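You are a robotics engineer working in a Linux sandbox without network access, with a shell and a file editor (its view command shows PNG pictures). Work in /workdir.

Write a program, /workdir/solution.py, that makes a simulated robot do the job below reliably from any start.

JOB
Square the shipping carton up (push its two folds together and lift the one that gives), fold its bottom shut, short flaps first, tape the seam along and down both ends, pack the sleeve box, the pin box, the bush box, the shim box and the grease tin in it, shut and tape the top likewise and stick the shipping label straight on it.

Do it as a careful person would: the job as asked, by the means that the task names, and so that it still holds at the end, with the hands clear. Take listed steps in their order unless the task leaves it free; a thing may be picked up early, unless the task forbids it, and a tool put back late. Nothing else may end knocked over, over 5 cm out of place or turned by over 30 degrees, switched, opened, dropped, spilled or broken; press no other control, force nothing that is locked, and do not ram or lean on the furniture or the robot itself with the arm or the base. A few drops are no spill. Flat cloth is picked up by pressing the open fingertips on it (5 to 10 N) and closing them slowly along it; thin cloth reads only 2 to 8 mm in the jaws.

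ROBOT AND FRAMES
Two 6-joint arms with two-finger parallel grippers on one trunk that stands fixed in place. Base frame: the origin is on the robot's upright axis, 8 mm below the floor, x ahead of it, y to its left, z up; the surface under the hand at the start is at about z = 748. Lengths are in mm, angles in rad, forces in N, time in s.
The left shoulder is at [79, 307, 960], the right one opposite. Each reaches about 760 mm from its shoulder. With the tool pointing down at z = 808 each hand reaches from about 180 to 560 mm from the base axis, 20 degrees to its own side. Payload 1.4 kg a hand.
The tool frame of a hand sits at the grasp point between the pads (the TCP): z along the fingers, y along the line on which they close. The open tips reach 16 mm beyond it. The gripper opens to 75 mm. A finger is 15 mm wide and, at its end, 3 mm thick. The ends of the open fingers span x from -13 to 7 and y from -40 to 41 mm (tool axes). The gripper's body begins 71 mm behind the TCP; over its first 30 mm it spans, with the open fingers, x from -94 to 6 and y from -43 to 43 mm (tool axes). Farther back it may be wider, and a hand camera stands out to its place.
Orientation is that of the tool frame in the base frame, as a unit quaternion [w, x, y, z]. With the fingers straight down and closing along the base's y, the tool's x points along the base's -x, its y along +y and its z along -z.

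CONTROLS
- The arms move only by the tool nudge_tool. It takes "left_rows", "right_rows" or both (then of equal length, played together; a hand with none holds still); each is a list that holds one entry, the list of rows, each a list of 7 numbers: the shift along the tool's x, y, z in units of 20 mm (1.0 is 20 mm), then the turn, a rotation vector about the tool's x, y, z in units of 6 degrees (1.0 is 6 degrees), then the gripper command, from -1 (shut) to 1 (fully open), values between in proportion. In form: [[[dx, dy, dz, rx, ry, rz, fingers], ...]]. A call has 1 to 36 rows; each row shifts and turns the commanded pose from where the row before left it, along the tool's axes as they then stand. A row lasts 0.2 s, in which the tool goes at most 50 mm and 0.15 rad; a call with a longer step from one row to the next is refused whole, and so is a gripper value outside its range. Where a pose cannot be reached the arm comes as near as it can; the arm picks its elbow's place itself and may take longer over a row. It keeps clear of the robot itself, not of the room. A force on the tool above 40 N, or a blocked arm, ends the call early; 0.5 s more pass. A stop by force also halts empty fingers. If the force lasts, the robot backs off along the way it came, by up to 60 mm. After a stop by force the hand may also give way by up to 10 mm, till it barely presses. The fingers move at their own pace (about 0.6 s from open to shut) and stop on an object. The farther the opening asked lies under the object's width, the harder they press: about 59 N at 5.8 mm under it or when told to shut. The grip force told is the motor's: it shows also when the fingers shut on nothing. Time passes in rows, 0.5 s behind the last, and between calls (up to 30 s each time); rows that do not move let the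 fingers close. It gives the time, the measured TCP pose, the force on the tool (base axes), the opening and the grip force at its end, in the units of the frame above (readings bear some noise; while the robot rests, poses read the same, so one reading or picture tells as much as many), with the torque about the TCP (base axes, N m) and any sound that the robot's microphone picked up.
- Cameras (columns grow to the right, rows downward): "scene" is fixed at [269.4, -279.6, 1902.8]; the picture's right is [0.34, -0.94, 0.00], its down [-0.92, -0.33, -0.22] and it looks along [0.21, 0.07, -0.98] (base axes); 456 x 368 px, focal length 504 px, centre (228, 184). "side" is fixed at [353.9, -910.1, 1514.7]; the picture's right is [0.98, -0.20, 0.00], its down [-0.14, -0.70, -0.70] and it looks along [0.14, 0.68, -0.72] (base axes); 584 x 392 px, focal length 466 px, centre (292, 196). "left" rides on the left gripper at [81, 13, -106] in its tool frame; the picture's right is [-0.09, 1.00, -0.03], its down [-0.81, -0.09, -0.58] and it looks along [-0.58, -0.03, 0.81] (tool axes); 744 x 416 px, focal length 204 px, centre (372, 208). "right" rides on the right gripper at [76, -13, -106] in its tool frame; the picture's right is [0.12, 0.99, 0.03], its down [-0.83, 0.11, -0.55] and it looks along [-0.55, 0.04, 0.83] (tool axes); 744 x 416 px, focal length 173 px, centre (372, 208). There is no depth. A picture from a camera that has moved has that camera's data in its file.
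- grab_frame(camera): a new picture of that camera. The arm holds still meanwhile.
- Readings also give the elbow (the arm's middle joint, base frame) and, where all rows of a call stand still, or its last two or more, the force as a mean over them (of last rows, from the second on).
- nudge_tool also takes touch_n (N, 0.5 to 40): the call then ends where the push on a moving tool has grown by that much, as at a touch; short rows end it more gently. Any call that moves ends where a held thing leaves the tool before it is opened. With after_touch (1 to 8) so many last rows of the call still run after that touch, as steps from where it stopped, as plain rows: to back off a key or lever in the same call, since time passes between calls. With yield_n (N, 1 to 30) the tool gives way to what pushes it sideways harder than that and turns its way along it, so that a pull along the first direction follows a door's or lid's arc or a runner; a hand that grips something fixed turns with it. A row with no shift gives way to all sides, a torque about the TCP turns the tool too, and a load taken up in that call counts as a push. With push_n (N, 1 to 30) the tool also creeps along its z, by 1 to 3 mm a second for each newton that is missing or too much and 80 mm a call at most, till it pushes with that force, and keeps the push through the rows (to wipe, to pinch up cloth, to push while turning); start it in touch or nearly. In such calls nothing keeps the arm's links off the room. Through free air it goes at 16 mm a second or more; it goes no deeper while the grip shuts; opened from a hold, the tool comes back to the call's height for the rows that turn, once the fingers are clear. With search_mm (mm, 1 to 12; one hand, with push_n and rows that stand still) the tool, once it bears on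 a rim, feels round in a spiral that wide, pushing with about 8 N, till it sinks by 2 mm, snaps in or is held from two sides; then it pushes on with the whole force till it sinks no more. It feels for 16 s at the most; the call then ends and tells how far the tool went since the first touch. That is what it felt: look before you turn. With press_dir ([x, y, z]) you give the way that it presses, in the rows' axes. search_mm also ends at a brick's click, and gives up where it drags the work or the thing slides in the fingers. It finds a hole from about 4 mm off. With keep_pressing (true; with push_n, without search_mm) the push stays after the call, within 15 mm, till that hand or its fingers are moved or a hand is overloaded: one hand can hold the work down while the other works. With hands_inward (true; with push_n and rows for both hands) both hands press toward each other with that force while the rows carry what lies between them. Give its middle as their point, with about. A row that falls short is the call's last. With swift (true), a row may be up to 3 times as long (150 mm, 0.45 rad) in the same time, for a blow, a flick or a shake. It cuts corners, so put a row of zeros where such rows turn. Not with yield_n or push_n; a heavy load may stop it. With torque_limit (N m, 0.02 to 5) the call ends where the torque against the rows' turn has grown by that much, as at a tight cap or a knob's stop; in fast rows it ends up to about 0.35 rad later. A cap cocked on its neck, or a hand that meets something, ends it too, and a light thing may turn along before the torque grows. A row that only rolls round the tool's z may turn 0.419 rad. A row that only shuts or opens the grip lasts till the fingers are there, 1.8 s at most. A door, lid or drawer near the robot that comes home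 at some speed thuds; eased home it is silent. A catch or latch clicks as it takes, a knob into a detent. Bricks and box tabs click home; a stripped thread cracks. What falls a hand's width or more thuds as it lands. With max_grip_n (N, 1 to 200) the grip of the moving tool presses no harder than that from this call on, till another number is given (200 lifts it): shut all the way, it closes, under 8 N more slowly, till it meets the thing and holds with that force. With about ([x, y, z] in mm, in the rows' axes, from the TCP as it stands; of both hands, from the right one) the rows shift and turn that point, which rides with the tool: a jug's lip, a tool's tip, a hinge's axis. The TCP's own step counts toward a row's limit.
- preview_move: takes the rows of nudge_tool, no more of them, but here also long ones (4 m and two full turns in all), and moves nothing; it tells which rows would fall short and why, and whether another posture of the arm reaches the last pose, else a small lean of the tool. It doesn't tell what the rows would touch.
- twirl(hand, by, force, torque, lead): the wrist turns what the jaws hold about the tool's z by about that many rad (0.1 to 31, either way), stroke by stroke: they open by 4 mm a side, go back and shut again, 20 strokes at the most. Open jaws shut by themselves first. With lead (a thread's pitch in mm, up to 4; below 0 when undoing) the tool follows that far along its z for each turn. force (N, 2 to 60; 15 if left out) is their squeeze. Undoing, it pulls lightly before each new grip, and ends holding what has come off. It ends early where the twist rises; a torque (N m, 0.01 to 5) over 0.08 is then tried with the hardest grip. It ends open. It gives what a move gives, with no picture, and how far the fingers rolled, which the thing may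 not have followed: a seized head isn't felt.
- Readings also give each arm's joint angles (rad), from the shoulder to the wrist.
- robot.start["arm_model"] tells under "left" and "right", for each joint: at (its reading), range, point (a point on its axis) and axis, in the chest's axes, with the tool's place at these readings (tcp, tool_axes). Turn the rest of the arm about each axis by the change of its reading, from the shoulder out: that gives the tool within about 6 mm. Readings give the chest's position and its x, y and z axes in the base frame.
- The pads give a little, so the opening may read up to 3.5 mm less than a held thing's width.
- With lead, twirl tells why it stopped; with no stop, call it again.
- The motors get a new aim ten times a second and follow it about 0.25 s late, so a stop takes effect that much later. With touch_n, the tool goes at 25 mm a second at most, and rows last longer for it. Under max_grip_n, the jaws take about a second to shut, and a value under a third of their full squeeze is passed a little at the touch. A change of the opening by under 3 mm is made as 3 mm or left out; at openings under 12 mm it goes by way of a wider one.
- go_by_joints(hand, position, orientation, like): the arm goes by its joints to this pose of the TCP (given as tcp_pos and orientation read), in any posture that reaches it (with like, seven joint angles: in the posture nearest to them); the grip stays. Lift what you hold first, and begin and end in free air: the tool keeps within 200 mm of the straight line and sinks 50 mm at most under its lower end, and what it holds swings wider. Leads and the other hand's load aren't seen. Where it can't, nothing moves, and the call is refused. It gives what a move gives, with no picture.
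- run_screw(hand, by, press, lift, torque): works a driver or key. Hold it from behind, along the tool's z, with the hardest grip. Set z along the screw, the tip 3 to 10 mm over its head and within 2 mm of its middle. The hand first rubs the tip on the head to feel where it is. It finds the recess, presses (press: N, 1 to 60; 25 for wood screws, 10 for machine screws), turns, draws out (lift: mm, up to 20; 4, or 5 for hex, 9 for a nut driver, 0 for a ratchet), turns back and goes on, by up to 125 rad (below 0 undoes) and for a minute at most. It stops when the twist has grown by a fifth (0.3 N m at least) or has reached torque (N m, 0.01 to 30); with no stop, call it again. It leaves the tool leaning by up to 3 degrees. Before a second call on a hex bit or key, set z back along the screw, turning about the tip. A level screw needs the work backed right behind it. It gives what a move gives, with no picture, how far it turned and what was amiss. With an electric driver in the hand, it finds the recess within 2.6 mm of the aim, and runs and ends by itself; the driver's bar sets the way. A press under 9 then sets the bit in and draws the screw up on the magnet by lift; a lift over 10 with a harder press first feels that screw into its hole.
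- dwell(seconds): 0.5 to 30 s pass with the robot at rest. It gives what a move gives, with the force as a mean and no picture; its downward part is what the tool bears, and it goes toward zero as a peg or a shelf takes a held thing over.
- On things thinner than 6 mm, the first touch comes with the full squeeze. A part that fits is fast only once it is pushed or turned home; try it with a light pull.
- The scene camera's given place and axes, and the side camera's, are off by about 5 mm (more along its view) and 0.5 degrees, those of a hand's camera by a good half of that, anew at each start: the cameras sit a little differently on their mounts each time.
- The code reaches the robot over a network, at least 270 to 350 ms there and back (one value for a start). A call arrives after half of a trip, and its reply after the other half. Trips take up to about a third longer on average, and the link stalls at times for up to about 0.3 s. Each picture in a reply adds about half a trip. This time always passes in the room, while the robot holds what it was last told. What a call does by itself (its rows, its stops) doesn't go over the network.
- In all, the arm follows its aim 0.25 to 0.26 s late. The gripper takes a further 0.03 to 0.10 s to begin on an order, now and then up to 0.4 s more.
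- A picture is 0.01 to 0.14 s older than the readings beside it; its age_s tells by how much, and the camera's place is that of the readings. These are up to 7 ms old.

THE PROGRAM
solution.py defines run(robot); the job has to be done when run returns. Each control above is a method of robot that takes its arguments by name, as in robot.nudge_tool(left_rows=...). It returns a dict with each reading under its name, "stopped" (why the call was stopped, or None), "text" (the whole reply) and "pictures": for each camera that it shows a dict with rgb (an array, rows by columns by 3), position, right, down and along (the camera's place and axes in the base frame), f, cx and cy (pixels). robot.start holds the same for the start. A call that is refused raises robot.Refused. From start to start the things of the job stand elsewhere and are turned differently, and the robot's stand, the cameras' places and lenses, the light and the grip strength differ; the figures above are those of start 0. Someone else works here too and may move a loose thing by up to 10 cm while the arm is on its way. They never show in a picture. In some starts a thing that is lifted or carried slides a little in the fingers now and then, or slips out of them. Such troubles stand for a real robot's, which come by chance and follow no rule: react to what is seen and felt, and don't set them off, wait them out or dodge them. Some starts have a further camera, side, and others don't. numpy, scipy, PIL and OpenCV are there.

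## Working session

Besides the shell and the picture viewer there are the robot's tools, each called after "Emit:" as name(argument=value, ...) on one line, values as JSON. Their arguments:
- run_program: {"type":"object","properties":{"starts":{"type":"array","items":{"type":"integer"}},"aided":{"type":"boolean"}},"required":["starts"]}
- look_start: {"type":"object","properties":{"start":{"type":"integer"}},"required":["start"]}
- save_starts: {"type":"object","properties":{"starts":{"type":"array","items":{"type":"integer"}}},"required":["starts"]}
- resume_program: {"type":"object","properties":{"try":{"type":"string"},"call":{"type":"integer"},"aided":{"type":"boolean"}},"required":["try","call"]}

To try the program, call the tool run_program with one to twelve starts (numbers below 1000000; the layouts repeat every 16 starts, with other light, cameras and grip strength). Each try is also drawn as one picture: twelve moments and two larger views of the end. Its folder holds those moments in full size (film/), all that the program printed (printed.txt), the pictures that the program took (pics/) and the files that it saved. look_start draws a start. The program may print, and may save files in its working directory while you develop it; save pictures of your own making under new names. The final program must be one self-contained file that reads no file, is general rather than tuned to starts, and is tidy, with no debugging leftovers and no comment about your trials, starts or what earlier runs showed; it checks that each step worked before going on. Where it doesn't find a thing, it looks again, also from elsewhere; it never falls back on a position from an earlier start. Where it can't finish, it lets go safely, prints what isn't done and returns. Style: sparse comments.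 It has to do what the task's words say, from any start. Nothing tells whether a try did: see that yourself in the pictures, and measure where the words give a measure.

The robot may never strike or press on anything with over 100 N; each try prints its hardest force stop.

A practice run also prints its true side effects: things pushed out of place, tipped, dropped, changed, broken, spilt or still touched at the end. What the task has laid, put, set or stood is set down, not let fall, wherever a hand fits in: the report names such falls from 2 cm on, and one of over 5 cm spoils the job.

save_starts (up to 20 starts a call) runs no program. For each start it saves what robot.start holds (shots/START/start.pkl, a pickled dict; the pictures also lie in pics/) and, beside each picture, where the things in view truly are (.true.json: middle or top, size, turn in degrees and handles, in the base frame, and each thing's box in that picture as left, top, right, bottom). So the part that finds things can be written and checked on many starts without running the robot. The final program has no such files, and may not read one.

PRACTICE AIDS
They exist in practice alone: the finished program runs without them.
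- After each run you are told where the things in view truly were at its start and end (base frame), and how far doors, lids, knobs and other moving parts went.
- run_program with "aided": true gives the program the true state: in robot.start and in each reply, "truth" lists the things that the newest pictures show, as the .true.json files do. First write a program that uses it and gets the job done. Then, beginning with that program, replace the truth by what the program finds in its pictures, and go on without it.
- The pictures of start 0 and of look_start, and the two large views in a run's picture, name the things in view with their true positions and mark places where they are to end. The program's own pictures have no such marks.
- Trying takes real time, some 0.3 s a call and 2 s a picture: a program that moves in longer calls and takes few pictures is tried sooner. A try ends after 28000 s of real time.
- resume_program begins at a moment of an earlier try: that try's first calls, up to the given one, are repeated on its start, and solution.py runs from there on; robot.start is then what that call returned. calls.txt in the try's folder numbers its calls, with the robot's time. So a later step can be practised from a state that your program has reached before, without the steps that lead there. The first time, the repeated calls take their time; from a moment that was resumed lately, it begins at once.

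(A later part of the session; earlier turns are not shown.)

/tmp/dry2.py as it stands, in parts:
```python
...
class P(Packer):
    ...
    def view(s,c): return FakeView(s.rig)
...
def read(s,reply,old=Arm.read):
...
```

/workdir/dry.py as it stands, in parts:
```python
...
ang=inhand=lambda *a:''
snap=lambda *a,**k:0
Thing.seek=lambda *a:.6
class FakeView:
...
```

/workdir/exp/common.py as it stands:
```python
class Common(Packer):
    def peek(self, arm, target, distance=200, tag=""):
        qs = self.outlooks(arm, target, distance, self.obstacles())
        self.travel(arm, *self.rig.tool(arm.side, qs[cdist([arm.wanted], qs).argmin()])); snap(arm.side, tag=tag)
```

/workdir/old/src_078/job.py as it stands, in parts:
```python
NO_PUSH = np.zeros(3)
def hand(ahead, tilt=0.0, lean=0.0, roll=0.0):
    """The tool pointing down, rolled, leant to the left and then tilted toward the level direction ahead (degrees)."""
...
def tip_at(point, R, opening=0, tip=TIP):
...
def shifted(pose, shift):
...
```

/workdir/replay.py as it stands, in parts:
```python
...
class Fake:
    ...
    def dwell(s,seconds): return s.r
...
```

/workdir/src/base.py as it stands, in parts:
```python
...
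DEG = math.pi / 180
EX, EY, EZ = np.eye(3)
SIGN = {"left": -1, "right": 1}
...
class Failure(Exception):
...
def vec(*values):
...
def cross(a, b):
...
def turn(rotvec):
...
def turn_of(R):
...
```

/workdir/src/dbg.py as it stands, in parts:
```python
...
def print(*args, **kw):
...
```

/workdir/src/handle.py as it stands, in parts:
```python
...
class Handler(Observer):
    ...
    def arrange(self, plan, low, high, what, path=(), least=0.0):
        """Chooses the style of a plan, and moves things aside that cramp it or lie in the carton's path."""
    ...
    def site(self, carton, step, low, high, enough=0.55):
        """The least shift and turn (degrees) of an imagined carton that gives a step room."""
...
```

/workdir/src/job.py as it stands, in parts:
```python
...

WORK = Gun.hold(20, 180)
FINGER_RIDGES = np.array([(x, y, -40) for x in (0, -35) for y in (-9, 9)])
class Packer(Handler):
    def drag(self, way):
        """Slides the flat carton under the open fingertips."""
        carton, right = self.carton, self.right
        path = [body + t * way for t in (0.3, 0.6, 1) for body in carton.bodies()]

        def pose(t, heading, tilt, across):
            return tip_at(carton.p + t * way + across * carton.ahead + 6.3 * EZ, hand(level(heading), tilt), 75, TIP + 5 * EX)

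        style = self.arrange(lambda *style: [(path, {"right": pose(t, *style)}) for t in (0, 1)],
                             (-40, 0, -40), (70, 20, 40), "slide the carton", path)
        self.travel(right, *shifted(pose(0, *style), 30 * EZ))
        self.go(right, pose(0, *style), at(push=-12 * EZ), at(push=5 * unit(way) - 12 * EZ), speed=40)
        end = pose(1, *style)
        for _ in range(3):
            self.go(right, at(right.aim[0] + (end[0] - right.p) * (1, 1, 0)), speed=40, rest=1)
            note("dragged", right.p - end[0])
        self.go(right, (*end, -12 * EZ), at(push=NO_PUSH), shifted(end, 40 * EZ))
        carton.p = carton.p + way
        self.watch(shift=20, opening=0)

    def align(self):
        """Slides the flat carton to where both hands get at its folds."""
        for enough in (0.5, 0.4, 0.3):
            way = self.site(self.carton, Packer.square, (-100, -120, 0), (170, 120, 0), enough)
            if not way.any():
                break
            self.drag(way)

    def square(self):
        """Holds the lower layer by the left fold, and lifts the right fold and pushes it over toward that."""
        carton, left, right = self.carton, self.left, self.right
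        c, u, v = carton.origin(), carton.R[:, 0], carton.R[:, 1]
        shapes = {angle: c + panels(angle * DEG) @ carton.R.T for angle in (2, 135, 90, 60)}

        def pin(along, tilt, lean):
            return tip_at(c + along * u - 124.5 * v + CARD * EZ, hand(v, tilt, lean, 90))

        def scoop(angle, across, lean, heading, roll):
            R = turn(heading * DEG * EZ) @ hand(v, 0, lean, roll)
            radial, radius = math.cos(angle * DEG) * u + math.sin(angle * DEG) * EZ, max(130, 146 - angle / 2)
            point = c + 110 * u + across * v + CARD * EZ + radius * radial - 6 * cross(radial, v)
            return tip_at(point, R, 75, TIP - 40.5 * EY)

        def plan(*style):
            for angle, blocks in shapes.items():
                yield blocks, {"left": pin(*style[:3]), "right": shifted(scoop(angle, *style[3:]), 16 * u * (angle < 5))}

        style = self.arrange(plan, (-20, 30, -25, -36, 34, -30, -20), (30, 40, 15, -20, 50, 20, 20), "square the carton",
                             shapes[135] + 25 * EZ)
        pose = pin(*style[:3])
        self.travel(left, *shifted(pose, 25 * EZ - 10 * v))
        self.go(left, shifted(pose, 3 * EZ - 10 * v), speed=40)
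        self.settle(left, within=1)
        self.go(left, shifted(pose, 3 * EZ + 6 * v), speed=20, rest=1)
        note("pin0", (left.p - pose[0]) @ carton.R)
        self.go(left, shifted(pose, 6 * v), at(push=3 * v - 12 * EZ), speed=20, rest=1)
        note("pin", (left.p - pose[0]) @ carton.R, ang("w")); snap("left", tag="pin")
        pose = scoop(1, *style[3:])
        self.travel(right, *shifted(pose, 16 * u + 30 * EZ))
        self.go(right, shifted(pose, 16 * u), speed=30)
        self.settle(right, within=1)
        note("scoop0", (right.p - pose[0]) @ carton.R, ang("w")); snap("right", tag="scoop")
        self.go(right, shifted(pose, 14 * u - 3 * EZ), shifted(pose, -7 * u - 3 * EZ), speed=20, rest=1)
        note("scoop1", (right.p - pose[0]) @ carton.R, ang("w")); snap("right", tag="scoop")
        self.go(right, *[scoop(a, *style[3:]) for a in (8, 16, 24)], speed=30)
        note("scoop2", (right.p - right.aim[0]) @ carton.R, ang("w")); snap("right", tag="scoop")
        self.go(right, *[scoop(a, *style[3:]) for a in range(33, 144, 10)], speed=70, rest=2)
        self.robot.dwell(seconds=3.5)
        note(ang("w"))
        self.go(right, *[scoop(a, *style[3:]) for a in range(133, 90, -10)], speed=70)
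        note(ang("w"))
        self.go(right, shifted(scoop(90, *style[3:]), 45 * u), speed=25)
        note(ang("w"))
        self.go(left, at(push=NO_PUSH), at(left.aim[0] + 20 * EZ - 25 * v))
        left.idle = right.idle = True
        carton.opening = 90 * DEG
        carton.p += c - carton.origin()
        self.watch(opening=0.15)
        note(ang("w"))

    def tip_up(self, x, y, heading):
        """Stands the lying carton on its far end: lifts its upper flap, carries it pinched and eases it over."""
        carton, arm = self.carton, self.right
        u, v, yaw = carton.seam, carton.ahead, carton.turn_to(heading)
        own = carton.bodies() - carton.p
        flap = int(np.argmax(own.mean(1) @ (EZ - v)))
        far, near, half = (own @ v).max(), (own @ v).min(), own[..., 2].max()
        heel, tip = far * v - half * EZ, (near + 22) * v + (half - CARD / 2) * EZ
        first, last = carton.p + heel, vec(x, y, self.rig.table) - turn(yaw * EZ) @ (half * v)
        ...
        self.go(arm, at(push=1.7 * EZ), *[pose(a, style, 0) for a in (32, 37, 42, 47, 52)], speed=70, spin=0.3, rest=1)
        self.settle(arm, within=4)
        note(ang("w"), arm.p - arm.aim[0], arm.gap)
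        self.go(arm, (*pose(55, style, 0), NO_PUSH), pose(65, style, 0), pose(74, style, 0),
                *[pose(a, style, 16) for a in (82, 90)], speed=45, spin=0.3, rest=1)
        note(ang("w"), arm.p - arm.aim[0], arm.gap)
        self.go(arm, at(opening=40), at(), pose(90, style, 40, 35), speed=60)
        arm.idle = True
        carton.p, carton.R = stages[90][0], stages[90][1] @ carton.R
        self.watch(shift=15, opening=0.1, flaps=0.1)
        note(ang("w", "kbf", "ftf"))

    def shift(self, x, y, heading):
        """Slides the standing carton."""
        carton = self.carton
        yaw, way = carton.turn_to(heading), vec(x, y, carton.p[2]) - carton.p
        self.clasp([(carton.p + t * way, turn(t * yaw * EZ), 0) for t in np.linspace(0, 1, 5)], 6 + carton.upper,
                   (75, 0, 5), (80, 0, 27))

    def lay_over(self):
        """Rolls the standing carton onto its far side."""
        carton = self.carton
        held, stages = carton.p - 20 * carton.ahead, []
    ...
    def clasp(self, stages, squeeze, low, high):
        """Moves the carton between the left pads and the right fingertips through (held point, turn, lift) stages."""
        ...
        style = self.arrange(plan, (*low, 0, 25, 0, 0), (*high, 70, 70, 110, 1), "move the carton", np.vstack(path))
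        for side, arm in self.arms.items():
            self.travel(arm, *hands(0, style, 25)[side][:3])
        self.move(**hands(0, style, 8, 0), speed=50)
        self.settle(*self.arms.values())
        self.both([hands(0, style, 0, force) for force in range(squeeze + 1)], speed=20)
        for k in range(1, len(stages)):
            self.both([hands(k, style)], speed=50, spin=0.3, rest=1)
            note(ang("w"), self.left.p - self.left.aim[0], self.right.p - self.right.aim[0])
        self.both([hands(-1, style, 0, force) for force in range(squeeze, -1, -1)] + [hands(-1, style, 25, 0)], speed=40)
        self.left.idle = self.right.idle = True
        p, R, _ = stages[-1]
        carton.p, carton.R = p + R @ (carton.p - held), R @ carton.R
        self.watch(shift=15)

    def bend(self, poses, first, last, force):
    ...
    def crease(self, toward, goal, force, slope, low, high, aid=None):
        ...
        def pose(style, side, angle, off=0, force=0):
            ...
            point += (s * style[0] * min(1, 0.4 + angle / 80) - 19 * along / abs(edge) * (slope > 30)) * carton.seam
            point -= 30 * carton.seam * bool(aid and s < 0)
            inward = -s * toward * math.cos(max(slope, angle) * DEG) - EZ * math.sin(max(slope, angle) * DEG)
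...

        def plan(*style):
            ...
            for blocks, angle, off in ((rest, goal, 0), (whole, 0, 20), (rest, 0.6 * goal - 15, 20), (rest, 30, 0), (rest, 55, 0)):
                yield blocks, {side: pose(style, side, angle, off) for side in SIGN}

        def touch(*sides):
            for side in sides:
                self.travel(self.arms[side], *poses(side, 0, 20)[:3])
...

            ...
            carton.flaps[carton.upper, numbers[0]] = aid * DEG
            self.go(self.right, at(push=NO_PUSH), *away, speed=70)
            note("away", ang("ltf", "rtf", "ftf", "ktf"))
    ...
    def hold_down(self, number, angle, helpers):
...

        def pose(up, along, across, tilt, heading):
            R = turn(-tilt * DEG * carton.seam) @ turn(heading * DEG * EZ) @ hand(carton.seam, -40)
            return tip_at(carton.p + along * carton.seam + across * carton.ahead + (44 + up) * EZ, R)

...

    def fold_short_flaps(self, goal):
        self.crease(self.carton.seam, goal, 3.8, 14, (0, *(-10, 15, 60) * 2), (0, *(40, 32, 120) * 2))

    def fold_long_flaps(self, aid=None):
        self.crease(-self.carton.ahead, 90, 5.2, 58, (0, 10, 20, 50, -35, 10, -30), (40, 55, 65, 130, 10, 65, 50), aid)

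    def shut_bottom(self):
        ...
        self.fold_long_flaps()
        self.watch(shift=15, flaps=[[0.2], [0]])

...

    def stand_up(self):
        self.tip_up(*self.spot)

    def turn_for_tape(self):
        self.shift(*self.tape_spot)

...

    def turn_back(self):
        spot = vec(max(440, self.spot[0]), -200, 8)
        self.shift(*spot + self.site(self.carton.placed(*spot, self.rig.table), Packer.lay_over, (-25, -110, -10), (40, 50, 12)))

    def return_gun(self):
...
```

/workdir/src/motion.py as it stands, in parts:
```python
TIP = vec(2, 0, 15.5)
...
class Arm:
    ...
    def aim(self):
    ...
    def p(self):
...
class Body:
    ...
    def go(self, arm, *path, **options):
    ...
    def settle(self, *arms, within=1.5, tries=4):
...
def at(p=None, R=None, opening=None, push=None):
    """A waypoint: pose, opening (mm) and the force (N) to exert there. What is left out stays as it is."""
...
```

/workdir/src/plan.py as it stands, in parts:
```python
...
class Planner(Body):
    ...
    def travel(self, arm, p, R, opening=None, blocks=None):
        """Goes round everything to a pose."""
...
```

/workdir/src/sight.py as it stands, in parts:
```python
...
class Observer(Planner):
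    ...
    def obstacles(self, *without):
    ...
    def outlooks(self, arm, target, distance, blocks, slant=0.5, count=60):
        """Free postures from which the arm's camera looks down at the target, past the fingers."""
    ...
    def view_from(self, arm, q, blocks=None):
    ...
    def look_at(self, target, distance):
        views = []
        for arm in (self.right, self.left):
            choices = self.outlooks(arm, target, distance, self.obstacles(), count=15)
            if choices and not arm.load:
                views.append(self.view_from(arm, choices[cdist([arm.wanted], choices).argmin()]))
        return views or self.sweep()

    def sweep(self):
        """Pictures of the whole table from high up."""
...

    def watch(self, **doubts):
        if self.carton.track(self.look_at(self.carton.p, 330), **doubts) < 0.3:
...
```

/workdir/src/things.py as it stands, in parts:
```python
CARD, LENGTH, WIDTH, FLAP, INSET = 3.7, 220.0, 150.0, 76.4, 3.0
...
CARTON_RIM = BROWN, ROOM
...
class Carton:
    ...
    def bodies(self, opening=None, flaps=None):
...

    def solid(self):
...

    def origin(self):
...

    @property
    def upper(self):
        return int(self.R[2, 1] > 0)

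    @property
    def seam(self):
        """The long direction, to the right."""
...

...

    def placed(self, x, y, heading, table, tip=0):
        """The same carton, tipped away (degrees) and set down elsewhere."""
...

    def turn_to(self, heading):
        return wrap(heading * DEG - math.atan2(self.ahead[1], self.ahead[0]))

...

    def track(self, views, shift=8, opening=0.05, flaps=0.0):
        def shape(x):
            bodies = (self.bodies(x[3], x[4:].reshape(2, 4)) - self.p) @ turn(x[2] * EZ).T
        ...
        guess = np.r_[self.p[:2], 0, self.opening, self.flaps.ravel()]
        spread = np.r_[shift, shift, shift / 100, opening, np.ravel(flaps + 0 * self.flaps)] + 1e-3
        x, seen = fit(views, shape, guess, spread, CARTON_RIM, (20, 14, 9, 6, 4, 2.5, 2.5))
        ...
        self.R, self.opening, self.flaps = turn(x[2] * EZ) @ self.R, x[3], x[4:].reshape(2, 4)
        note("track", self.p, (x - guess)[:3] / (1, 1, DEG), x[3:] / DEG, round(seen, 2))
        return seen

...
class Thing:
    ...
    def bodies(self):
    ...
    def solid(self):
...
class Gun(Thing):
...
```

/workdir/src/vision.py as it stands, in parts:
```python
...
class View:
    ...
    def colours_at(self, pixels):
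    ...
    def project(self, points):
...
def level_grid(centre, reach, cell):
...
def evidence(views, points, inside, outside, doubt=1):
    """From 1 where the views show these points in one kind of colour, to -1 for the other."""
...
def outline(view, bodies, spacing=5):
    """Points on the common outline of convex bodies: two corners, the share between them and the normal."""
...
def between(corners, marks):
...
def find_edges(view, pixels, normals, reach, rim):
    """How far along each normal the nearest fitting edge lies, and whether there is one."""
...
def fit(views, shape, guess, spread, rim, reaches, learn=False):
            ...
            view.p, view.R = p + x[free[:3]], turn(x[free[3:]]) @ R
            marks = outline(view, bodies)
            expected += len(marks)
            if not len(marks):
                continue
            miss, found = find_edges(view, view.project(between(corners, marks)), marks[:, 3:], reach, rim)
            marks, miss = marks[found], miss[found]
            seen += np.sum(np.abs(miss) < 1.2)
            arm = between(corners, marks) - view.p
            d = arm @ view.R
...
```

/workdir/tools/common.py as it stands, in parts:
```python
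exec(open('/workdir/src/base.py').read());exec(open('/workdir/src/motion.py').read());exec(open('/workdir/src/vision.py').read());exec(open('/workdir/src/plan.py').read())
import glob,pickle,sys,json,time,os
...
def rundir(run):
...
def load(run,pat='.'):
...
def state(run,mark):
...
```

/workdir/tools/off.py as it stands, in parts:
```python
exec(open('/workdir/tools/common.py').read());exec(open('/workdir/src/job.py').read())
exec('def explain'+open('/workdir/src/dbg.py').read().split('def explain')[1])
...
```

Emit:
resume_program(try="081_start29", call=107, aided=true)

```text
start 29: the program ran to its end; ended at 311 s after 29 calls; force stops 0; side effects: none; picture: runs/083_start29/film.png
truly, at the start (base frame, mm): shipping carton middle [320.0, -278.0, 733.0], turned -86.0 degrees; sleeve box middle [295.0, 148.0, 745.0], turned 82.0 degrees; shipping carton inside top [278.0, -281.0, 810.0], turned -86.0 degrees; pin box middle [274.0, -9.0, 745.0], turned -126.0 degrees; bush box middle [305.0, -85.0, 747.0], turned -161.0 degrees; shim box middle [399.0, 52.0, 744.0], turned 124.0 degrees; grease tin middle [394.0, 139.0, 745.0], turned -50.0 degrees; shipping label middle [522.0, -1.0, 807.0], turned -99.0 degrees; shipping carton left wall middle [318.0, -243.0, 740.0], turned to 2.0 degrees (shut 90.0, open 0.0); shipping carton left bottom flap middle [236.0, -249.0, 740.0], turned to 0.0 degrees (shut 90.0, open 0.0); shipping carton front bottom flap middle [234.0, -284.0, 733.0], turned to 0.0 degrees (shut 90.0, open 0.0); shipping carton left top flap middle [400.0, -237.0, 740.0], turned to 0.0 degrees (shut 90.0, open 0.0); shipping carton front top flap middle [407.0, -272.0, 733.0], turned to 0.0 degrees (shut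 90.0, open 0.0); shipping carton back wall middle [331.0, -428.0, 742.0], turned to 178.0 degrees (shut 90.0, open 0.0); shipping carton back bottom flap middle [244.0, -434.0, 742.0], turned to 0.0 degrees (shut 90.0, open 0.0); shipping carton back top flap middle [417.0, -422.0, 742.0], turned to 0.0 degrees (shut 90.0, open 0.0)
truly, at the end (base frame, mm): shipping carton middle [443.0, -222.0, 733.0], turned -87.0 degrees; sleeve box middle [295.0, 148.0, 745.0], turned 82.0 degrees; pin box middle [318.0, 237.0, 745.0], turned 161.0 degrees; bush box middle [464.0, 194.0, 747.0], turned 35.0 degrees; shim box middle [399.0, 52.0, 744.0], turned 124.0 degrees; grease tin middle [394.0, 139.0, 745.0], turned -50.0 degrees; shipping label middle [522.0, 0.0, 807.0], turned -99.0 degrees; shipping carton right wall middle [449.0, -341.0, 810.0], turned to 84.9 degrees (shut 90.0, open 0.0); shipping carton right bottom flap middle [366.0, -345.0, 809.0], turned to -1.4 degrees (shut 90.0, open 0.0); shipping carton back wall middle [443.0, -235.0, 886.0], turned to 95.1 degrees (shut 90.0, open 0.0); shipping carton back bottom flap middle [357.0, -240.0, 887.0], turned to -1.3 degrees (shut 90.0, open 0.0); shipping carton left wall middle [438.0, -117.0, 810.0], turned to 84.9 degrees (shut 90.0, open 0.0); shipping carton left bottom flap middle [355.0, -122.0, 810.0], turned to 1.3 degrees (shut 90.0, open 0.0); shipping carton right top flap middle [531.0, -336.0, 809.0], turned to -0.0 degrees (shut 90.0, open 0.0); shipping carton back top flap middle [530.0, -231.0, 887.0], turned to -1.3 degrees (shut 90.0, open 0.0); shipping carton left top flap middle [520.0, -114.0, 810.0], turned to 1.4 degrees (shut 90.0, open 0.0)
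truly, parts that move: shipping carton left wall turns from 90 (shut) to 0 (open) degrees: 2 at the start, 2 to 94 on the way, 84.9 at the end; shipping carton left bottom flap turns from 90 (shut) to 0 (open) degrees: 0 at the start, 0 to 3.6 on the way, 1.3 at the end; shipping carton front bottom flap turns from 90 (shut) to 0 (open) degrees: 0 at the start, 0 to 5.7 on the way, -0 at the end; shipping carton left top flap turns from 90 (shut) to 0 (open) degrees: 0 at the start, 0 to 1.4 on the way, 1.4 at the end; shipping carton front top flap turns from 90 (shut) to 0 (open) degrees: 0 at the start, 0 to 0 on the way, 0 at the end; shipping carton back wall turns from 90 (shut) to 0 (open) degrees: 178 at the start, 47.2 to 178 on the way, 95.1 at the end; shipping carton back bottom flap turns from 90 (shut) to 0 (open) degrees: 0 at the start, -3.9 to 0 on the way, -1.3 at the end; shipping carton back top flap turns from 90 (shut) to 0 (open) degrees: 0 at the start, -5.1 to 0 on the way, -1.3 at the end
```

```bash
cd /workdir && ./lg | cut -c1-200 | head -12; ./mont.py last 'pin|scoop' 2 1.6 200 100 560 350
```

```text
#### 083_start29
square the carton [-20.   30.  -10.  -32.9  38.5  -2.9  -3.6] 0.24 0.24 0l stand | 0.24 1l stand | 0.24 2l stand
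pin0 [2.9 3.5 4.9]
pin [ 2.3  1.7 -0.3] w=2.0 in [394, -222, 810, -86] tilt 0
scoop0 [14.9  0.1 -0.3] w=2.0 in [394, -222, 810, -86]
scoop1 [ 1.7 -0.7 -1.2] w=2.0 in [394, -222, 810, -86]
scoop2 [13.1  3.2 -8.3] w=19.6 in [396, -220, 810, -85]
w=132.8 in [392, -225, 812, -87]
w=94.0 in [401, -224, 810, -87]
w=85.0 in [401, -224, 810, -87]
track [ 428.2 -233.7  812.8] [  9.5 -11.1  -1.8] [84.9  0.   0.  -0.  -0.  -0.   0.   0.   0. ] 0.34
w=84.9 in [401, -224, 810, -87]
/workdir/runs/083_start29 4
```

View /workdir/v/m.png

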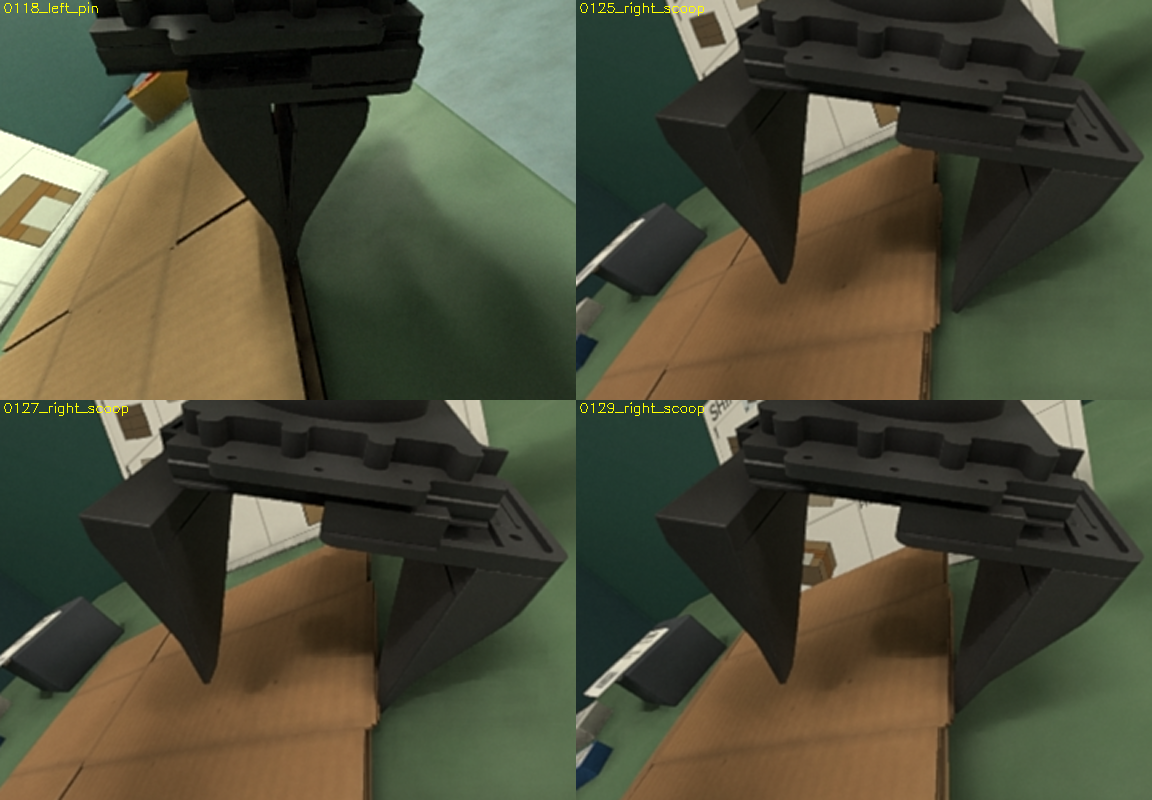

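```bash
cd /workdir && ls runs | tail -28 | tr '\n' ' '; du -sh runs; df -h . | tail -1; ls runs/080_start22 runs/080_start22/d | tr '\n' ' '; cat replay.py | head -60
```

```text
059_start6 060_start6 061_start6 062_start6 063_start6 064_start6 065_start6 066_start6 067_start6 068_start6 069_start6 070_start6 071_start6 073_start6 074_start6 075_start6 076_start6 077_start6 078_start6 079_start0 079_start1 079_start13 079_start14 080_start22 081_start24 081_start29 082_start24 083_start29 1.6G	runs
/dev/vda        252G  3.5G   78G   5% /
runs/080_start22: calls.txt d film film.png log.txt mark_finish.pkl mark_lay_over.pkl mark_pack.pkl mark_park.pkl mark_prepare.pkl mark_return_gun.pkl mark_seal.pkl mark_seal2.pkl mark_shut_bottom.pkl mark_shut_top.pkl mark_square.pkl mark_stand_bottom_up.pkl mark_stand_upright.pkl mark_stick_label.pkl mark_turn_back.pkl mark_turn_for_tape.pkl mark_turn_for_tape2.pkl pics printed.txt solution.py text.txt  runs/080_start22/d: 0002_left.pkl 0003_right.pkl 0005_left.pkl 0006_right.pkl 0008_left.pkl 0009_right.pkl 0011_right.pkl 0013_right.pkl 0015_right.pkl 0017_right.pkl 0019_right.pkl 0021_right.pkl 0023_right.pkl 0025_right.pkl 0027_right.pkl 0029_right.pkl 0032_left.pkl 0034_left.pkl 0036_left.pkl 0038_left.pkl 0040_left.pkl 0042_left.pkl 0044_left.pkl 0046_left.pkl 0048_left.pkl 0050_left.pkl 0073_right.pkl 0076_left.pkl 0088_right.pkl 0090_left.pkl 0125_right.pkl 0127_left.pkl 0140_right.pkl 0142_left.pkl 0144_right.pkl 0163_right.pkl 0217_right.pkl 0219_left.pkl 0234_right.pkl 0236_left.pkl 0252_right.pkl 0254_left.pkl 0270_right.pkl 0272_left.pkl 0275_right.pkl 0290_right.pkl 0292_left.pkl 0295_right.pkl 0310_right.pkl 0312_left.pkl 0315_right.pkl 0330_right_held.pkl 0340_right_packed.pkl 0342_left.pkl 0356_right.pkl 0370_right_held.pkl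 0379_right_packed.pkl 0381_left.pkl 0393_right.pkl 0395_left.pkl 0398_left.pkl 0406_right.pkl 0408_left.pkl 0411_left.pkl 0421_right.pkl 0423_left.pkl 0426_left.pkl 0439_right.pkl 0445_right_held.pkl 0453_right_packed.pkl 0455_left.pkl 0471_right.pkl 0482_right_held.pkl 0492_right_packed.pkl 0494_left.pkl 0511_right.pkl 0519_right.pkl 0521_left.pkl 0524_right.pkl 0538_right_held.pkl 0546_right_packed.pkl 0595_right.pkl 0597_left.pkl 0611_right.pkl 0613_left.pkl 0616_right.pkl 0671_right.pkl 0688_right.pkl 0690_left.pkl 0695_left_label.pkl 0699_left_label.pkl 0705_left_label.pkl #!/usr/bin/env python3
"""Library: offline J with an ideal robot; pictures replayed from a run (in order, per camera)."""
exec(open('/workdir/tools/common.py').read())
exec('def explain'+open('/workdir/src/dbg.py').read().split('def explain')[1].split('def inhand')[0])
class Fake:
    class Refused(Exception): pass
    def __init__(s,i,run=None):
        s.start=pickle.load(open(f'/workdir/shots/{i}/start.pkl','rb'));s.r=dict(s.start);s.n=0;s.log=[]
        s.pics=[pickle.load(open(f,'rb'))['pictures'] for f in sorted(glob.glob(rundir(f'{run}:{i}')+'/d/*.pkl'))] if run else []
    def nudge_tool(s,**k):
        s.r=dict(s.r);s.n+=1
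        for side,arm in J.arms.items():
            s.r.update({side+'_finger_gap':arm.opening,side+'_joint angles':list(np.insert(arm.wanted,2,0))})
        s.r['time_s']+=.9+.2*max(len(k.get(side+'_rows',[[]])[0]) for side in SIGN)
        return s.r
    def dwell(s,seconds): return s.r
    def grab_frame(s,camera):
        s.n+=1
        return {'pictures':s.pics.pop([camera in p for p in s.pics].index(True))}
```

```bash
cd /workdir && python3 - <<'E'
s=open('src/vision.py').read()
s=s.replace('''            marks = outline(view, bodies)
            expected += len(marks)
            if not len(marks):
                continue
            miss, found = find_edges(view, view.project(between(corners, marks)), marks[:, 3:], reach, rim)
''','''            marks = outline(view, bodies)
            if not len(marks):
                continue
            pixels = view.project(between(corners, marks))
            sides = view.colours_at(pixels + vec(-3, 3)[:, None, None] * marks[:, 3:])
            expected += 0.2 * len(marks) + 0.8 * (sides & (rim[0] | rim[1]) > 0).all(0).sum()
            miss, found = find_edges(view, pixels, marks[:, 3:], reach, rim)
''')
open('src/vision.py','w').write(s)
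s=open('src/things.py').read()
s=s.replace('''    def track(self, views, shift=8, opening=0.05, flaps=0.0):
''','''    def cover(self, views, places, yaw=0.0):
        """From 1 where the views show card wherever the carton would be, with its middle at these places, to -1."""
        points = 0.92 * (self.solid()[:, :3] - self.p) @ turn(yaw * EZ).T
        found = evidence(views, places[..., None, :] + points, *CARTON_RIM, 2)
        return found.sum(-1) / (np.abs(found).sum(-1) + 10)

    def seek(self, views, reach=160):
        grid, yaws = level_grid(self.p, reach, 10), np.arange(-36, 37, 6) * DEG
        scores = np.array([self.cover(views, grid, yaw) for yaw in yaws])
        best = np.unravel_index(scores.argmax(), scores.shape)
        self.p, self.R = grid[best[1:]], turn(yaws[best[0]] * EZ) @ self.R

    def track(self, views, shift=8, opening=0.05, flaps=0.0):
''')
open('src/things.py','w').write(s)
E
cat > /tmp/t.py <<'E'
exec(open('/workdir/tools/common.py').read())
note=lambda *a:0
rng=np.random.default_rng(1)
for run,marks in (('80','square stand_bottom_up shut_bottom turn_for_tape park turn_back lay_over stand_upright shut_top turn_for_tape2 return_gun'),('81:24','square stand_up'),('81:29','align'),('83','square'),('82','longs')):
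    prev=None
    for m in marks.split():
        n,T,J=state(run,m)
        fs=[f for f in sorted(os.listdir(rundir(run)+'/d')) if int(f[:4])<=n][-2:]
        views=load(run,'|'.join(f[:4] for f in fs));c=copy.deepcopy(J.carton);s0=c.track(views);out=[]
        for k in range(3):
            d=copy.deepcopy(c);d.p=d.p+vec(*rng.uniform(-90,90,2),0);d.R=turn(rng.uniform(-.4,.4)*EZ)@d.R
            bad=copy.deepcopy(d).track(views,15);t=time.time();d.seek(views);t=time.time()-t;s=d.track(views,15)
            out.append(f'{bad:.2f}>{s:.2f} {np.linalg.norm(d.p-c.p):.0f}')
        if prev: prev.seek(views);out.append(f'prev {prev.track(views,15):.2f}')
        prev=copy.deepcopy(c)
        print(run,m,f'{s0:.2f} cov {c.cover(views,c.p):.2f} {c.cover(views,c.p+(25,0,0)):.2f} {c.cover(views,c.p+(0,25,0)):.2f}|',' | '.join(out),f'{t:.1f}s')
E
OMP_NUM_THREADS=1 python3 /tmp/t.py
```

```text
80 square 0.75 cov 0.94 0.93 0.84| 0.09>0.75 0 | 0.16>0.75 0 | 0.75>0.75 0 0.3s
80 stand_bottom_up 0.77 cov 0.65 0.77 0.72| 0.78>0.78 0 | 0.77>0.77 0 | 0.39>0.77 0 | prev 0.15 0.3s
80 shut_bottom 0.78 cov 0.92 0.64 0.78| 0.78>0.78 0 | 0.79>0.78 0 | 0.00>0.78 0 | prev 0.29 0.3s
80 turn_for_tape 0.84 cov 0.91 0.59 0.57| 0.10>0.85 0 | 0.84>0.84 0 | 0.84>0.85 0 | prev 0.85 0.3s
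80 park 0.80 cov 0.92 0.70 0.66| 0.01>0.80 0 | 0.44>0.80 0 | 0.80>0.80 0 | prev 0.59 0.3s
80 turn_back 0.83 cov 0.93 0.51 0.77| 0.85>0.84 0 | 0.83>0.84 0 | 0.58>0.84 0 | prev 0.84 0.3s
80 lay_over 0.86 cov 0.93 0.61 0.86| 0.13>0.88 0 | 0.07>0.87 0 | 0.67>0.87 0 | prev 0.76 0.2s
80 stand_upright 0.71 cov 0.92 0.90 0.79| 0.71>0.71 0 | 0.71>0.73 0 | 0.19>0.71 0 | prev 0.51 0.3s
80 shut_top 0.89 cov 0.93 0.57 0.71| 0.06>0.89 0 | 0.07>0.88 0 | 0.02>0.89 0 | prev 0.40 0.3s
80 turn_for_tape2 0.81 cov 0.92 0.68 0.60| 0.81>0.82 0 | 0.48>0.82 0 | 0.03>0.82 0 | prev 0.81 0.3s
80 return_gun 0.80 cov 0.92 0.83 0.66| 0.81>0.81 0 | 0.09>0.81 0 | 0.79>0.81 0 | prev 0.61 0.3s
81:24 square 0.72 cov 0.94 0.94 0.85| 0.73>0.73 0 | 0.72>0.73 0 | 0.73>0.72 0 0.3s
81:24 stand_up 0.75 cov 0.74 0.77 0.62| 0.11>0.74 0 | 0.05>0.74 0 | 0.74>0.73 0 | prev 0.16 0.3s
81:29 align 0.98 cov 0.94 0.61 0.80| 0.98>0.98 0 | 0.98>0.98 0 | 0.98>0.98 0 0.3s
83 square 0.25 cov 0.33 0.49 0.05| 0.04>0.06 149 | 0.04>0.08 107 | 0.12>0.02 256 0.3s
82 longs 0.89 cov 0.90 0.64 0.73| 0.46>0.90 0 | 0.90>0.90 0 | 0.90>0.91 0 0.2s
```

```bash
cd /workdir && python3 - <<'E'
s=open('src/sight.py').read()
a=s.index("    def watch(self")
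s=s[:a]+'''    def watch(self, *others, **doubts):
        """Finds the carton in the state that it should have, or in one of the others."""
        for distance in (330, 420):
            views = self.look_at(self.carton.p, distance)
            guesses = [copy.copy(carton) for carton in (self.carton, self.carton, *others)]
            for guess in guesses[1:]:
                guess.seek(views)
            seen = [guess.track(views, **doubts) + 0.03 * (guess is guesses[0]) for guess in guesses]
            best = guesses[np.argmax(seen)]
            note("watch", best.p, (best.p - self.carton.p)[:2], round(turn_of(best.R @ self.carton.R.T)[2] / DEG, 1), round(best.opening / DEG, 1), (best.flaps[best.upper] / DEG).round(), np.round(seen, 2).tolist(), ang("w"))
            if max(seen) > 0.45:
                return vars(self.carton).update(vars(best))
        raise Failure("the carton is not to be made out")
'''
s=s.replace('''        views = []
        for arm in (self.right, self.left):
            choices = self.outlooks(arm, target, distance, self.obstacles(), count=15)
            if choices and not arm.load:
                views.append(self.view_from(arm, choices[cdist([arm.wanted], choices).argmin()]))
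        return views or self.sweep()
''','''        views = {}
        for arm in (self.right, self.left, self.right):
            choices = not arm.load and arm not in views and self.outlooks(arm, target, distance, self.obstacles(), count=15)
            if choices:
                views[arm] = self.view_from(arm, choices[cdist([arm.wanted], choices).argmin()])
        return list(views.values()) or self.sweep()
''')
open('src/sight.py','w').write(s)
s=open('src/things.py').read()
s=s.replace('''        note("track", self.p, (x - guess)[:3] / (1, 1, DEG), x[3:] / DEG, round(seen, 2))
''','').replace("def track(self, views, shift=8, opening=0.05, flaps=0.0):","def track(self, views, opening=0.05, flaps=0.0):").replace("np.r_[shift, shift, shift / 100, opening,","np.r_[15, 15, 0.15, opening,")
s=s.replace('''    def turn_to(self, heading):''','''    def opened(self, degrees):
        other = copy.copy(self)
        other.opening = degrees * DEG
        other.p = self.p + self.origin() - other.origin()
        return other

    def turn_to(self, heading):''').replace('''    @property
    def upper(self):''','''    @property
    def lying(self):
        return abs(self.R[2, 1]) < 0.5

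    @property
    def upper(self):''')
open('src/things.py','w').write(s)

s=open('src/job.py').read()
a=s.index("    def align(self):");b=s.index("    def tip_up(")
s=s[:a]+'''    def square(self):
        carton = self.carton
        for _ in attempts(lambda: carton.opening > 87 * DEG, "the carton does not stay square", 7):
            for enough in (0.5, 0.4, 0.3) if carton.opening < 6 * DEG else ():
                way = self.site(carton, Packer.push_over, (-100, -120, 0), (170, 120, 0), enough)
                if not way.any():
                    break
                self.drag(way)
            self.push_over()

    def push_over(self):
        """Holds the lower layer by the left fold, and lifts the right fold and pushes it over toward that."""
        carton, left, right = self.carton, self.left, self.right
        c, u, v = carton.origin(), carton.R[:, 0], carton.R[:, 1]
        first = 1 if carton.opening < 6 * DEG else carton.opening / DEG - 3
        shapes = {angle: carton.opened(angle + 1).bodies() for angle in (first, 134, 90, 60)}

        def pin(along, tilt, lean):
            return tip_at(c + along * u - (112 if first > 20 else 124.5) * v + CARD * EZ, hand(v, tilt, lean, 90))

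        def scoop(angle, across, lean, heading, roll):
            R = turn(heading * DEG * EZ) @ hand(v, 0, lean, roll)
            radial, radius = math.cos(angle * DEG) * u + math.sin(angle * DEG) * EZ, max(130, 146 - angle / 2)
            point = c + 110 * u + across * v + CARD * EZ + radius * radial - 6 * cross(radial, v)
            return tip_at(point, R, 75, TIP - 40.5 * EY)

        def plan(*style):
            for angle, blocks in shapes.items():
                yield blocks, {"left": pin(*style[:3]), "right": shifted(scoop(angle, *style[3:]), 16 * u * (angle == first))}

        style = self.arrange(plan, (-20, 30, -25, -36, 34, -30, -20), (30, 40 + first / 5, 15, -20, 50, 20, 20),
                             "square the carton", shapes[134] + 25 * EZ)
        pose = pin(*style[:3])
        self.travel(left, *shifted(pose, 25 * EZ - 20 * v))
        self.go(left, shifted(pose, 3 * EZ - 10 * v), speed=40)
        self.settle(left, within=1)
        self.go(left, shifted(pose, 3 * EZ + 6 * v), speed=20, rest=1)
        note("pin0", (left.p - pose[0]) @ carton.R)
        self.go(left, shifted(pose, 7 * v - 5 * EZ), speed=20, rest=1)
        note("pin1", (left.p - pose[0]) @ carton.R)
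        self.go(left, at(push=3 * v - 12 * EZ), rest=1)
        note("pin", (left.p - pose[0]) @ carton.R, ang("w"))
        pose = scoop(first, *style[3:])
        self.travel(right, *shifted(pose, 16 * u + 30 * EZ))
        self.go(right, shifted(pose, 16 * u), speed=30)
        self.settle(right, within=1)
        self.go(right, shifted(pose, 14 * u - 5 * EZ), shifted(pose, -9 * u - 5 * EZ), speed=20, rest=1)
        note("scoop1", (right.p - pose[0]) @ carton.R, ang("w"))
        self.go(right, *[scoop(first + a, *style[3:]) for a in (7, 15, 23)], speed=30)
        note("scoop2", (right.p - right.aim[0]) @ carton.R, ang("w"))
        self.go(right, *[scoop(a, *style[3:]) for a in np.linspace(first + 30, 146, 12)], speed=70, rest=2)
        self.robot.dwell(seconds=3.5)
        note(ang("w"), (left.p - pin(*style[:3])[0]) @ carton.R)
        self.go(right, *[scoop(a, *style[3:]) for a in range(133, 90, -10)], speed=70)
        self.go(right, shifted(scoop(90, *style[3:]), 45 * u), speed=25)
        self.go(left, at(push=NO_PUSH), at(left.aim[0] + 25 * EZ - 30 * v))
        left.idle = right.idle = True
        vars(carton).update(vars(carton.opened(90)))
        self.watch(*map(carton.opened, (2, 25, 55)), opening=0.15)

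'''+s[b:]
s=s.replace('''        carton.p, carton.R = stages[90][0], stages[90][1] @ carton.R
        self.watch(shift=15, opening=0.1, flaps=0.1)
        note(ang("w", "kbf", "ftf"))
''','''        before = copy.copy(carton)
        carton.p, carton.R = stages[90][0], stages[90][1] @ carton.R
        self.watch(before, opening=0.1, flaps=0.1)
''').replace('''        p, R, _ = stages[-1]
        carton.p, carton.R = p + R @ (carton.p - held), R @ carton.R
        self.watch(shift=15)
''','''        before, (p, R, _) = copy.copy(carton), stages[-1]
        carton.p, carton.R = p + R @ (carton.p - held), R @ carton.R
        self.watch(before)
''').replace("self.watch(shift=15, flaps","self.watch(flaps").replace("self.watch(shift=20, opening=0)","self.watch(opening=0)")
s=s.replace('''        carton = self.carton
        yaw, way = carton.turn_to(heading), vec(x, y, carton.p[2]) - carton.p
        self.clasp([(carton.p + t * way, turn(t * yaw * EZ), 0) for t in np.linspace(0, 1, 5)], 6 + carton.upper,
                   (75, 0, 5), (80, 0, 27))
''','''        carton = self.carton
        for _ in range(3):
            yaw, way = carton.turn_to(heading), vec(x, y, carton.p[2]) - carton.p
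            if np.linalg.norm(way) < within and abs(yaw) < within / 3 * DEG:
                break
            self.clasp([(carton.p + t * way, turn(t * yaw * EZ), 0) for t in np.linspace(0, 1, 5)], 6 + carton.upper,
                       (75, 0, 5), (80, 0, 27))
''').replace("def shift(self, x, y, heading):","def shift(self, x, y, heading, within=21):")
s=s.replace('''            note(ang("w"), self.left.p - self.left.aim[0], self.right.p - self.right.aim[0])
''','''        note(ang("w"), self.left.p - self.left.aim[0], self.right.p - self.right.aim[0])
''')
s=s.replace('''    def stand_up(self):
        self.tip_up(*self.spot)
''','''    def stand_up(self):
        for _ in attempts(lambda: not self.carton.lying, "the carton does not stand up"):
            self.tip_up(*self.spot)
        self.shift(*self.spot, 35)
''')
s=s.replace('''    def turn_back(self):
        spot = vec(max(440, self.spot[0]), -200, 8)
        self.shift(*spot + self.site(self.carton.placed(*spot, self.rig.table), Packer.lay_over, (-25, -110, -10), (40, 50, 12)))
''','''    def lay_down(self):
        spot = vec(max(440, self.spot[0]), -200, 8)
        spot += self.site(self.carton.placed(*spot, self.rig.table), Packer.lay_over, (-25, -110, -10), (40, 50, 12))
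        for _ in attempts(lambda: self.carton.lying, "the carton does not turn over"):
            self.shift(*spot)
            self.lay_over()
''')
s=s.replace('''WORK = Gun.hold''','''def attempts(done, complaint, count=4):
    """Goes round till something is done."""
    for attempt in range(count + 1):
        if done():
            return
        if attempt == count:
            raise Failure(complaint)
        yield attempt


WORK = Gun.hold''')
open('src/job.py','w').write(s)
E
cat > exp/all.py <<'E'
class Job(Common):
    pass
STEPS = "prepare lay_out square stand_up shut_bottom turn_for_tape seal park lay_down stand_up2 pack shut_top turn_for_tape2 seal2 return_gun stick_label finish".split()
E
sed -i 's/^Thing.seek=lambda \*a:.6/Thing.seek=Carton.seek=lambda *a:.6/' dry.py; ./dryall 13 8; ./lg 80 | sed -n '/^tape the/,/== seal/p' | cut -c1-170
```

```text
8 SL2 BU squ sta fol4 fol mov TA tap TA mov mov sta pac3 SL pac0 PI pac6 GR pac BU pac SH fol fol hol-2 FAIL shut_top: there is no room to hold the short flaps down 315c 828s cpu28
13 PI BU site[112.   63.2   0. ]0.54 sli squ7 sta fol5 fol mov TA tap TA site[ 20.2 -63.2   3.2]0.66 mov SH mov sta6 pac3 pac0 PI pac7 GR pac BU pac SH fol fol hol-2 FAIL shut_top: there is no room to hold the short flaps down 323c 862s cpu31
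tape the seam [ 42.9   5.6  53.9  50.   44.6 -58.8  68.   25. ] 1.0 
on [-121.1  -63.7    0.7]  in [491, -171, 914, -47] tilt 90 []
(-126, -10) [-119.5  -11.8   -1.1]  in [491, -171, 914, -47] tilt 90 ['heard: rip']
over [-78.2  20.6   3.2]  in [491, -171, 914, -47] tilt 90 ['heard: rip']
top [-78.   10.3   0.9]  in [491, -171, 914, -47] tilt 90 ['heard: rip']
(-80, 12) [-77.6  10.4   1.1]  in [491, -171, 914, -47] tilt 90 []
(-45, 12) [-56.2  10.2  -0.7]  in [491, -171, 914, -47] tilt 90 ['heard: rip']
(0, 12) [-0.2 10.3 -1. ]  in [491, -171, 914, -47] tilt 90 ['heard: rip, rip, rip']
(50, 12) [48.3  9.4 -2.7]  in [491, -171, 914, -47] tilt 90 ['heard: rip, rip, rip']
(88, 12) [88.3  9.7 -1.4]  in [491, -171, 914, -47] tilt 90 ['heard: rip, rip']
105 [105.   10.3  -0.4]  in [491, -171, 914, -47] tilt 90 ['heard: rip']
112 [123.7  -8.2  -0.7]  in [491, -171, 914, -47] tilt 90 []
119 [130.5  -9.3  -0.4]  in [491, -171, 914, -47] tilt 90 []
126 [137.6  -4.2   2.2]  in [491, -171, 914, -47] tilt 90 []
off [134.1 -12.4  -0.4]  in [491, -171, 914, -47] tilt 90 []
(126, -12) [121.5 -12.    1.9]  in [491, -171, 914, -47] tilt 90 ['heard: rip']
(126, -40) [122.4 -35.6   4.6]  in [491, -171, 914, -47] tilt 90 ['heard: rip']
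(126, -66) [121.9 -63.    0.9]  in [491, -171, 914, -47] tilt 90 ['heard: rip']
cut [241.1 -64.1  -1.3]  in [491, -171, 914, -47] tilt 90 ['heard: snap']
== seal call 204 t 513
tape the seam [ 37.6  14.9  43.8  47.1  49.1 -37.   68.  -31.3] 1.0 
on [-121.7  -61.    -1.8]  in [494, -177, 756, -54] tilt 90 ['heard: rip']
(-126, -10) [-120.9  -15.7   -1.8]  in [494, -177, 756, -54] tilt 90 ['heard: rip, snap, rip, rip']
over [-80.2  22.5   1.5]  in [494, -177, 756, -54] tilt 90 []
top [-81.4  12.3  -1.5]  in [494, -177, 756, -54] tilt 90 ['heard: rip']
(-80, 12) [-82.   11.7  -0.9]  in [494, -177, 756, -54] tilt 90 []
(-45, 12) [-52.9  12.8  -0.5]  in [494, -177, 756, -54] tilt 90 ['heard: rip']
(0, 12) [ 0.5 12.6 -1.3]  in [494, -177, 756, -54] tilt 90 ['heard: rip, rip']
(50, 12) [50.5 11.5 -3.2]  in [494, -177, 756, -54] tilt 90 ['heard: rip, rip, rip']
(88, 12) [85.8 11.7 -3.8]  in [494, -177, 756, -54] tilt 90 ['heard: rip, rip']
SHORT 646  row 11 (row 11: the arm would meet the other arm; short by 5.0 mm and 0.017 rad)
105 [103.3  12.2  -2.3]  in [494, -177, 756, -54] tilt 90 ['heard: rip']
112 [125.5  -5.1   0.6]  in [494, -177, 756, -54] tilt 90 []
SHORT 650  row 2 (row 2: the arm would meet the other arm; short by 4.0 mm and 0.0 rad)
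119 [130.7 -13.   -2. ]  in [494, -177, 756, -54] tilt 90 []
SHORT 652  row 1 (row 1: the arm would meet the other arm; short by 8.0 mm and 0.017 rad)
126 [133.6 -18.7  -4.7]  in [494, -177, 756, -54] tilt 90 []
off [135.1 -10.6   2.5]  in [494, -177, 756, -54] tilt 90 []
(126, -12) [119.6 -10.6  -3. ]  in [494, -177, 756, -54] tilt 90 ['heard: rip']
(126, -40) [119.6 -35.5   0.3]  in [494, -177, 756, -54] tilt 90 ['heard: rip']
(126, -66) [119.5 -63.6   0.5]  in [494, -177, 756, -54] tilt 90 ['heard: rip, snap, rip']
cut [242.6 -66.8   2.8]  in [494, -177, 756, -54] tilt 90 ['heard: snap']
== seal2 call 660 t 1490
```

```bash
cd /workdir && OMP_NUM_THREADS=1 ./dry.py 8 -v --from=shut_top --to=shut_top | cut -c1-250; sed -i 's/point -= 30 \* carton.seam/point -= 55 * carton.seam/; s/(0, 10, 20, 50, -35, 10, -30), (40, 55, 65, 130, 10, 65, 50)/(0, 10, 48, 50, -35, 10, -30), (40, 55, 65, 130, 10, 65, 50)/' src/job.py; for L in 8 13 9; do OMP_NUM_THREADS=1 ./dry.py $L -v --from=shut_top --to=shut_top | cut -c1-250; done
```

```text
fold the flaps [ 0.   4.  32.  95.2  6.2 26.4 88.3] 0.95 
fold the flaps [ 7.8 42.6 54.  67.1 -7.3 34.8 -3.1] 0.9 
hold the short flaps down [-52.   -4.7 -28.4   0.3] -0.24 -0.24 0r ball[-4, -34, -81]@[380, -176, 873] | -0.19 1r ball[-85, 34, -81]@[467, -234, 899] | -0.10 4 arms
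8 fol fol hol-2 FAIL shut_top: there is no room to hold the short flaps down 315c 828s cpu3
fold the flaps [ 0.   4.  32.  95.2  6.2 26.4 88.3] 0.95 
fold the flaps [ 6.7 36.3 54.2 78.8 -8.6 28.6 11.2] 0.91 
hold the short flaps down [-52.   -4.6 -14.7  -6.1] 0.02 0.02 4 arms | 0.32 0r ball[-65, -34, -81]@[392, -218, 845] | 0.43 1r ball[-65, 34, -81]@[458, -222, 902]
8 fol fol hol0 336c 882s cpu3
fold the flaps [ 0.   8.9 32.  82.5  0.8 26.2 85.2] 0.91 
fold the flaps [ 6.7 36.3 54.2 78.8 -8.6 28.6 11.2] 0.91 
hold the short flaps down [-52.   -4.6 -14.7  -6.1] 0.02 0.02 4 arms | 0.32 0r ball[-65, -34, -81]@[369, -248, 833] | 0.43 1r ball[-65, 34, -81]@[435, -248, 890]
13 fol fol hol0 343c 912s cpu3
fold the flaps [ 0.   9.7 32.  83.8  4.8 26.5 78.4] 0.94 
fold the flaps [ 7.8 34.1 59.6 78.8 -6.8 35.5 -4.2] 0.9 
hold the short flaps down [-52.   -2.6 -15.6  -6.5] 0.38 0.38 1r ball[-65, 34, -81]@[436, -248, 899] | 0.38 0r ball[-65, -34, -81]@[370, -247, 841] | 0.40 4 arms
9 fol fol hol3 341c 910s cpu2
```

```bash
cd /workdir && python3 - <<'E'
s=open('src/job.py').read()
s=s.replace('''                yield blocks, {side: pose(style, side, angle, off) for side in SIGN}
''','''                yield blocks, {side: pose(style, side, angle, off) for side in SIGN}
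            if aid:
                yield (), {"left": pose(style, "left", aid), "right": self.bar(0)}
''')
a=s.index("        def pose(up, along, across, tilt, heading):");b=s.index("    def fold_short_flaps")
s=s[:a]+'''        def plan(*style):
            for up in (-10, 30, 70):
                yield blocks, {"right": self.bar(up, *style)}
            for helper in helpers:
                yield (), {"right": self.bar(0, *style), "left": helper}

        style = self.arrange(plan, (-60, -24, -30, -22), (-52, 20, 6, 8), "hold the short flaps down", least=-0.2)
        self.travel(right, *self.bar(70, *style), blocks=ajar)
        self.settle(right, within=2.5)
        self.go(right, (*self.bar(0, *style), -5 * EZ), speed=40, rest=1)
        note("bar", right.p - right.aim[0], ang("ltf", "rtf", "ftf", "ktf"))
        return self.bar(70, *style)

    def bar(self, up, along=-52, across=-3, tilt=-15, heading=-6):
        carton = self.carton
        R = turn(-tilt * DEG * carton.seam) @ turn(heading * DEG * EZ) @ hand(carton.seam, -40)
        return tip_at(carton.p + along * carton.seam + across * carton.ahead + (44 + up) * EZ, R)

'''+s[b:]
s=s.replace("at(push=NO_PUSH), *away, speed=70)","at(push=NO_PUSH), away, speed=70)")
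s=s.replace('''            if aid:
                yield (), {"left": pose(style, "left", aid), "right": self.bar(0)}
''','''            for up in (0, 70) if aid else ():
                yield (), {"left": pose(style, "left", aid), "right": self.bar(up)}
''').replace("return tip_at(carton.p + along * carton.seam + across","return tip_at(carton.p + (along + max(0, up - 30) / 2) * carton.seam + across")
open('src/job.py','w').write(s)
E
for L in 8 13 9; do OMP_NUM_THREADS=1 ./dry.py $L -v --from=shut_top --to=shut_top | cut -c1-250; done
```

```text
fold the flaps [ 0.   4.  32.  95.2  6.2 26.4 88.3] 0.95 
fold the flaps [ 2.  38.  64.5 54.2 -5.2 37.   4.2] 0.9 
hold the short flaps down [-53.8  -1.9 -15.4  -7. ] 0.38 0.38 0r ball[-65, -34, -81]@[393, -215, 844] | 0.38 1r ball[-65, 34, -81]@[459, -221, 902] | 0.64 0r link
8 fol fol hol3 336c 884s cpu2
fold the flaps [ 0.   8.9 32.  82.5  0.8 26.2 85.2] 0.91 
fold the flaps [11.8 34.7 61.4 66.  -9.1 27.9 12.8] 0.85 
hold the short flaps down [-53.8  -1.9 -15.4  -7. ] 0.38 0.38 0r ball[-65, -34, -81]@[370, -245, 832] | 0.38 1r ball[-65, 34, -81]@[436, -246, 890] | 0.78 0r link
13 fol fol hol3 344c 916s cpu3
fold the flaps [ 0.   9.7 32.  83.8  4.8 26.5 78.4] 0.94 
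fold the flaps [  6.5  42.8  64.6  53.5  -6.   33.5 -11.8] 0.9 
hold the short flaps down [-57.6  -2.  -15.4  -7. ] 0.37 0.37 0r ball[-65, -34, -81]@[370, -241, 841] | 0.39 1r ball[-65, 34, -81]@[435, -243, 899] | 0.77 0r link
9 fol fol hol3 341c 910s cpu2
```

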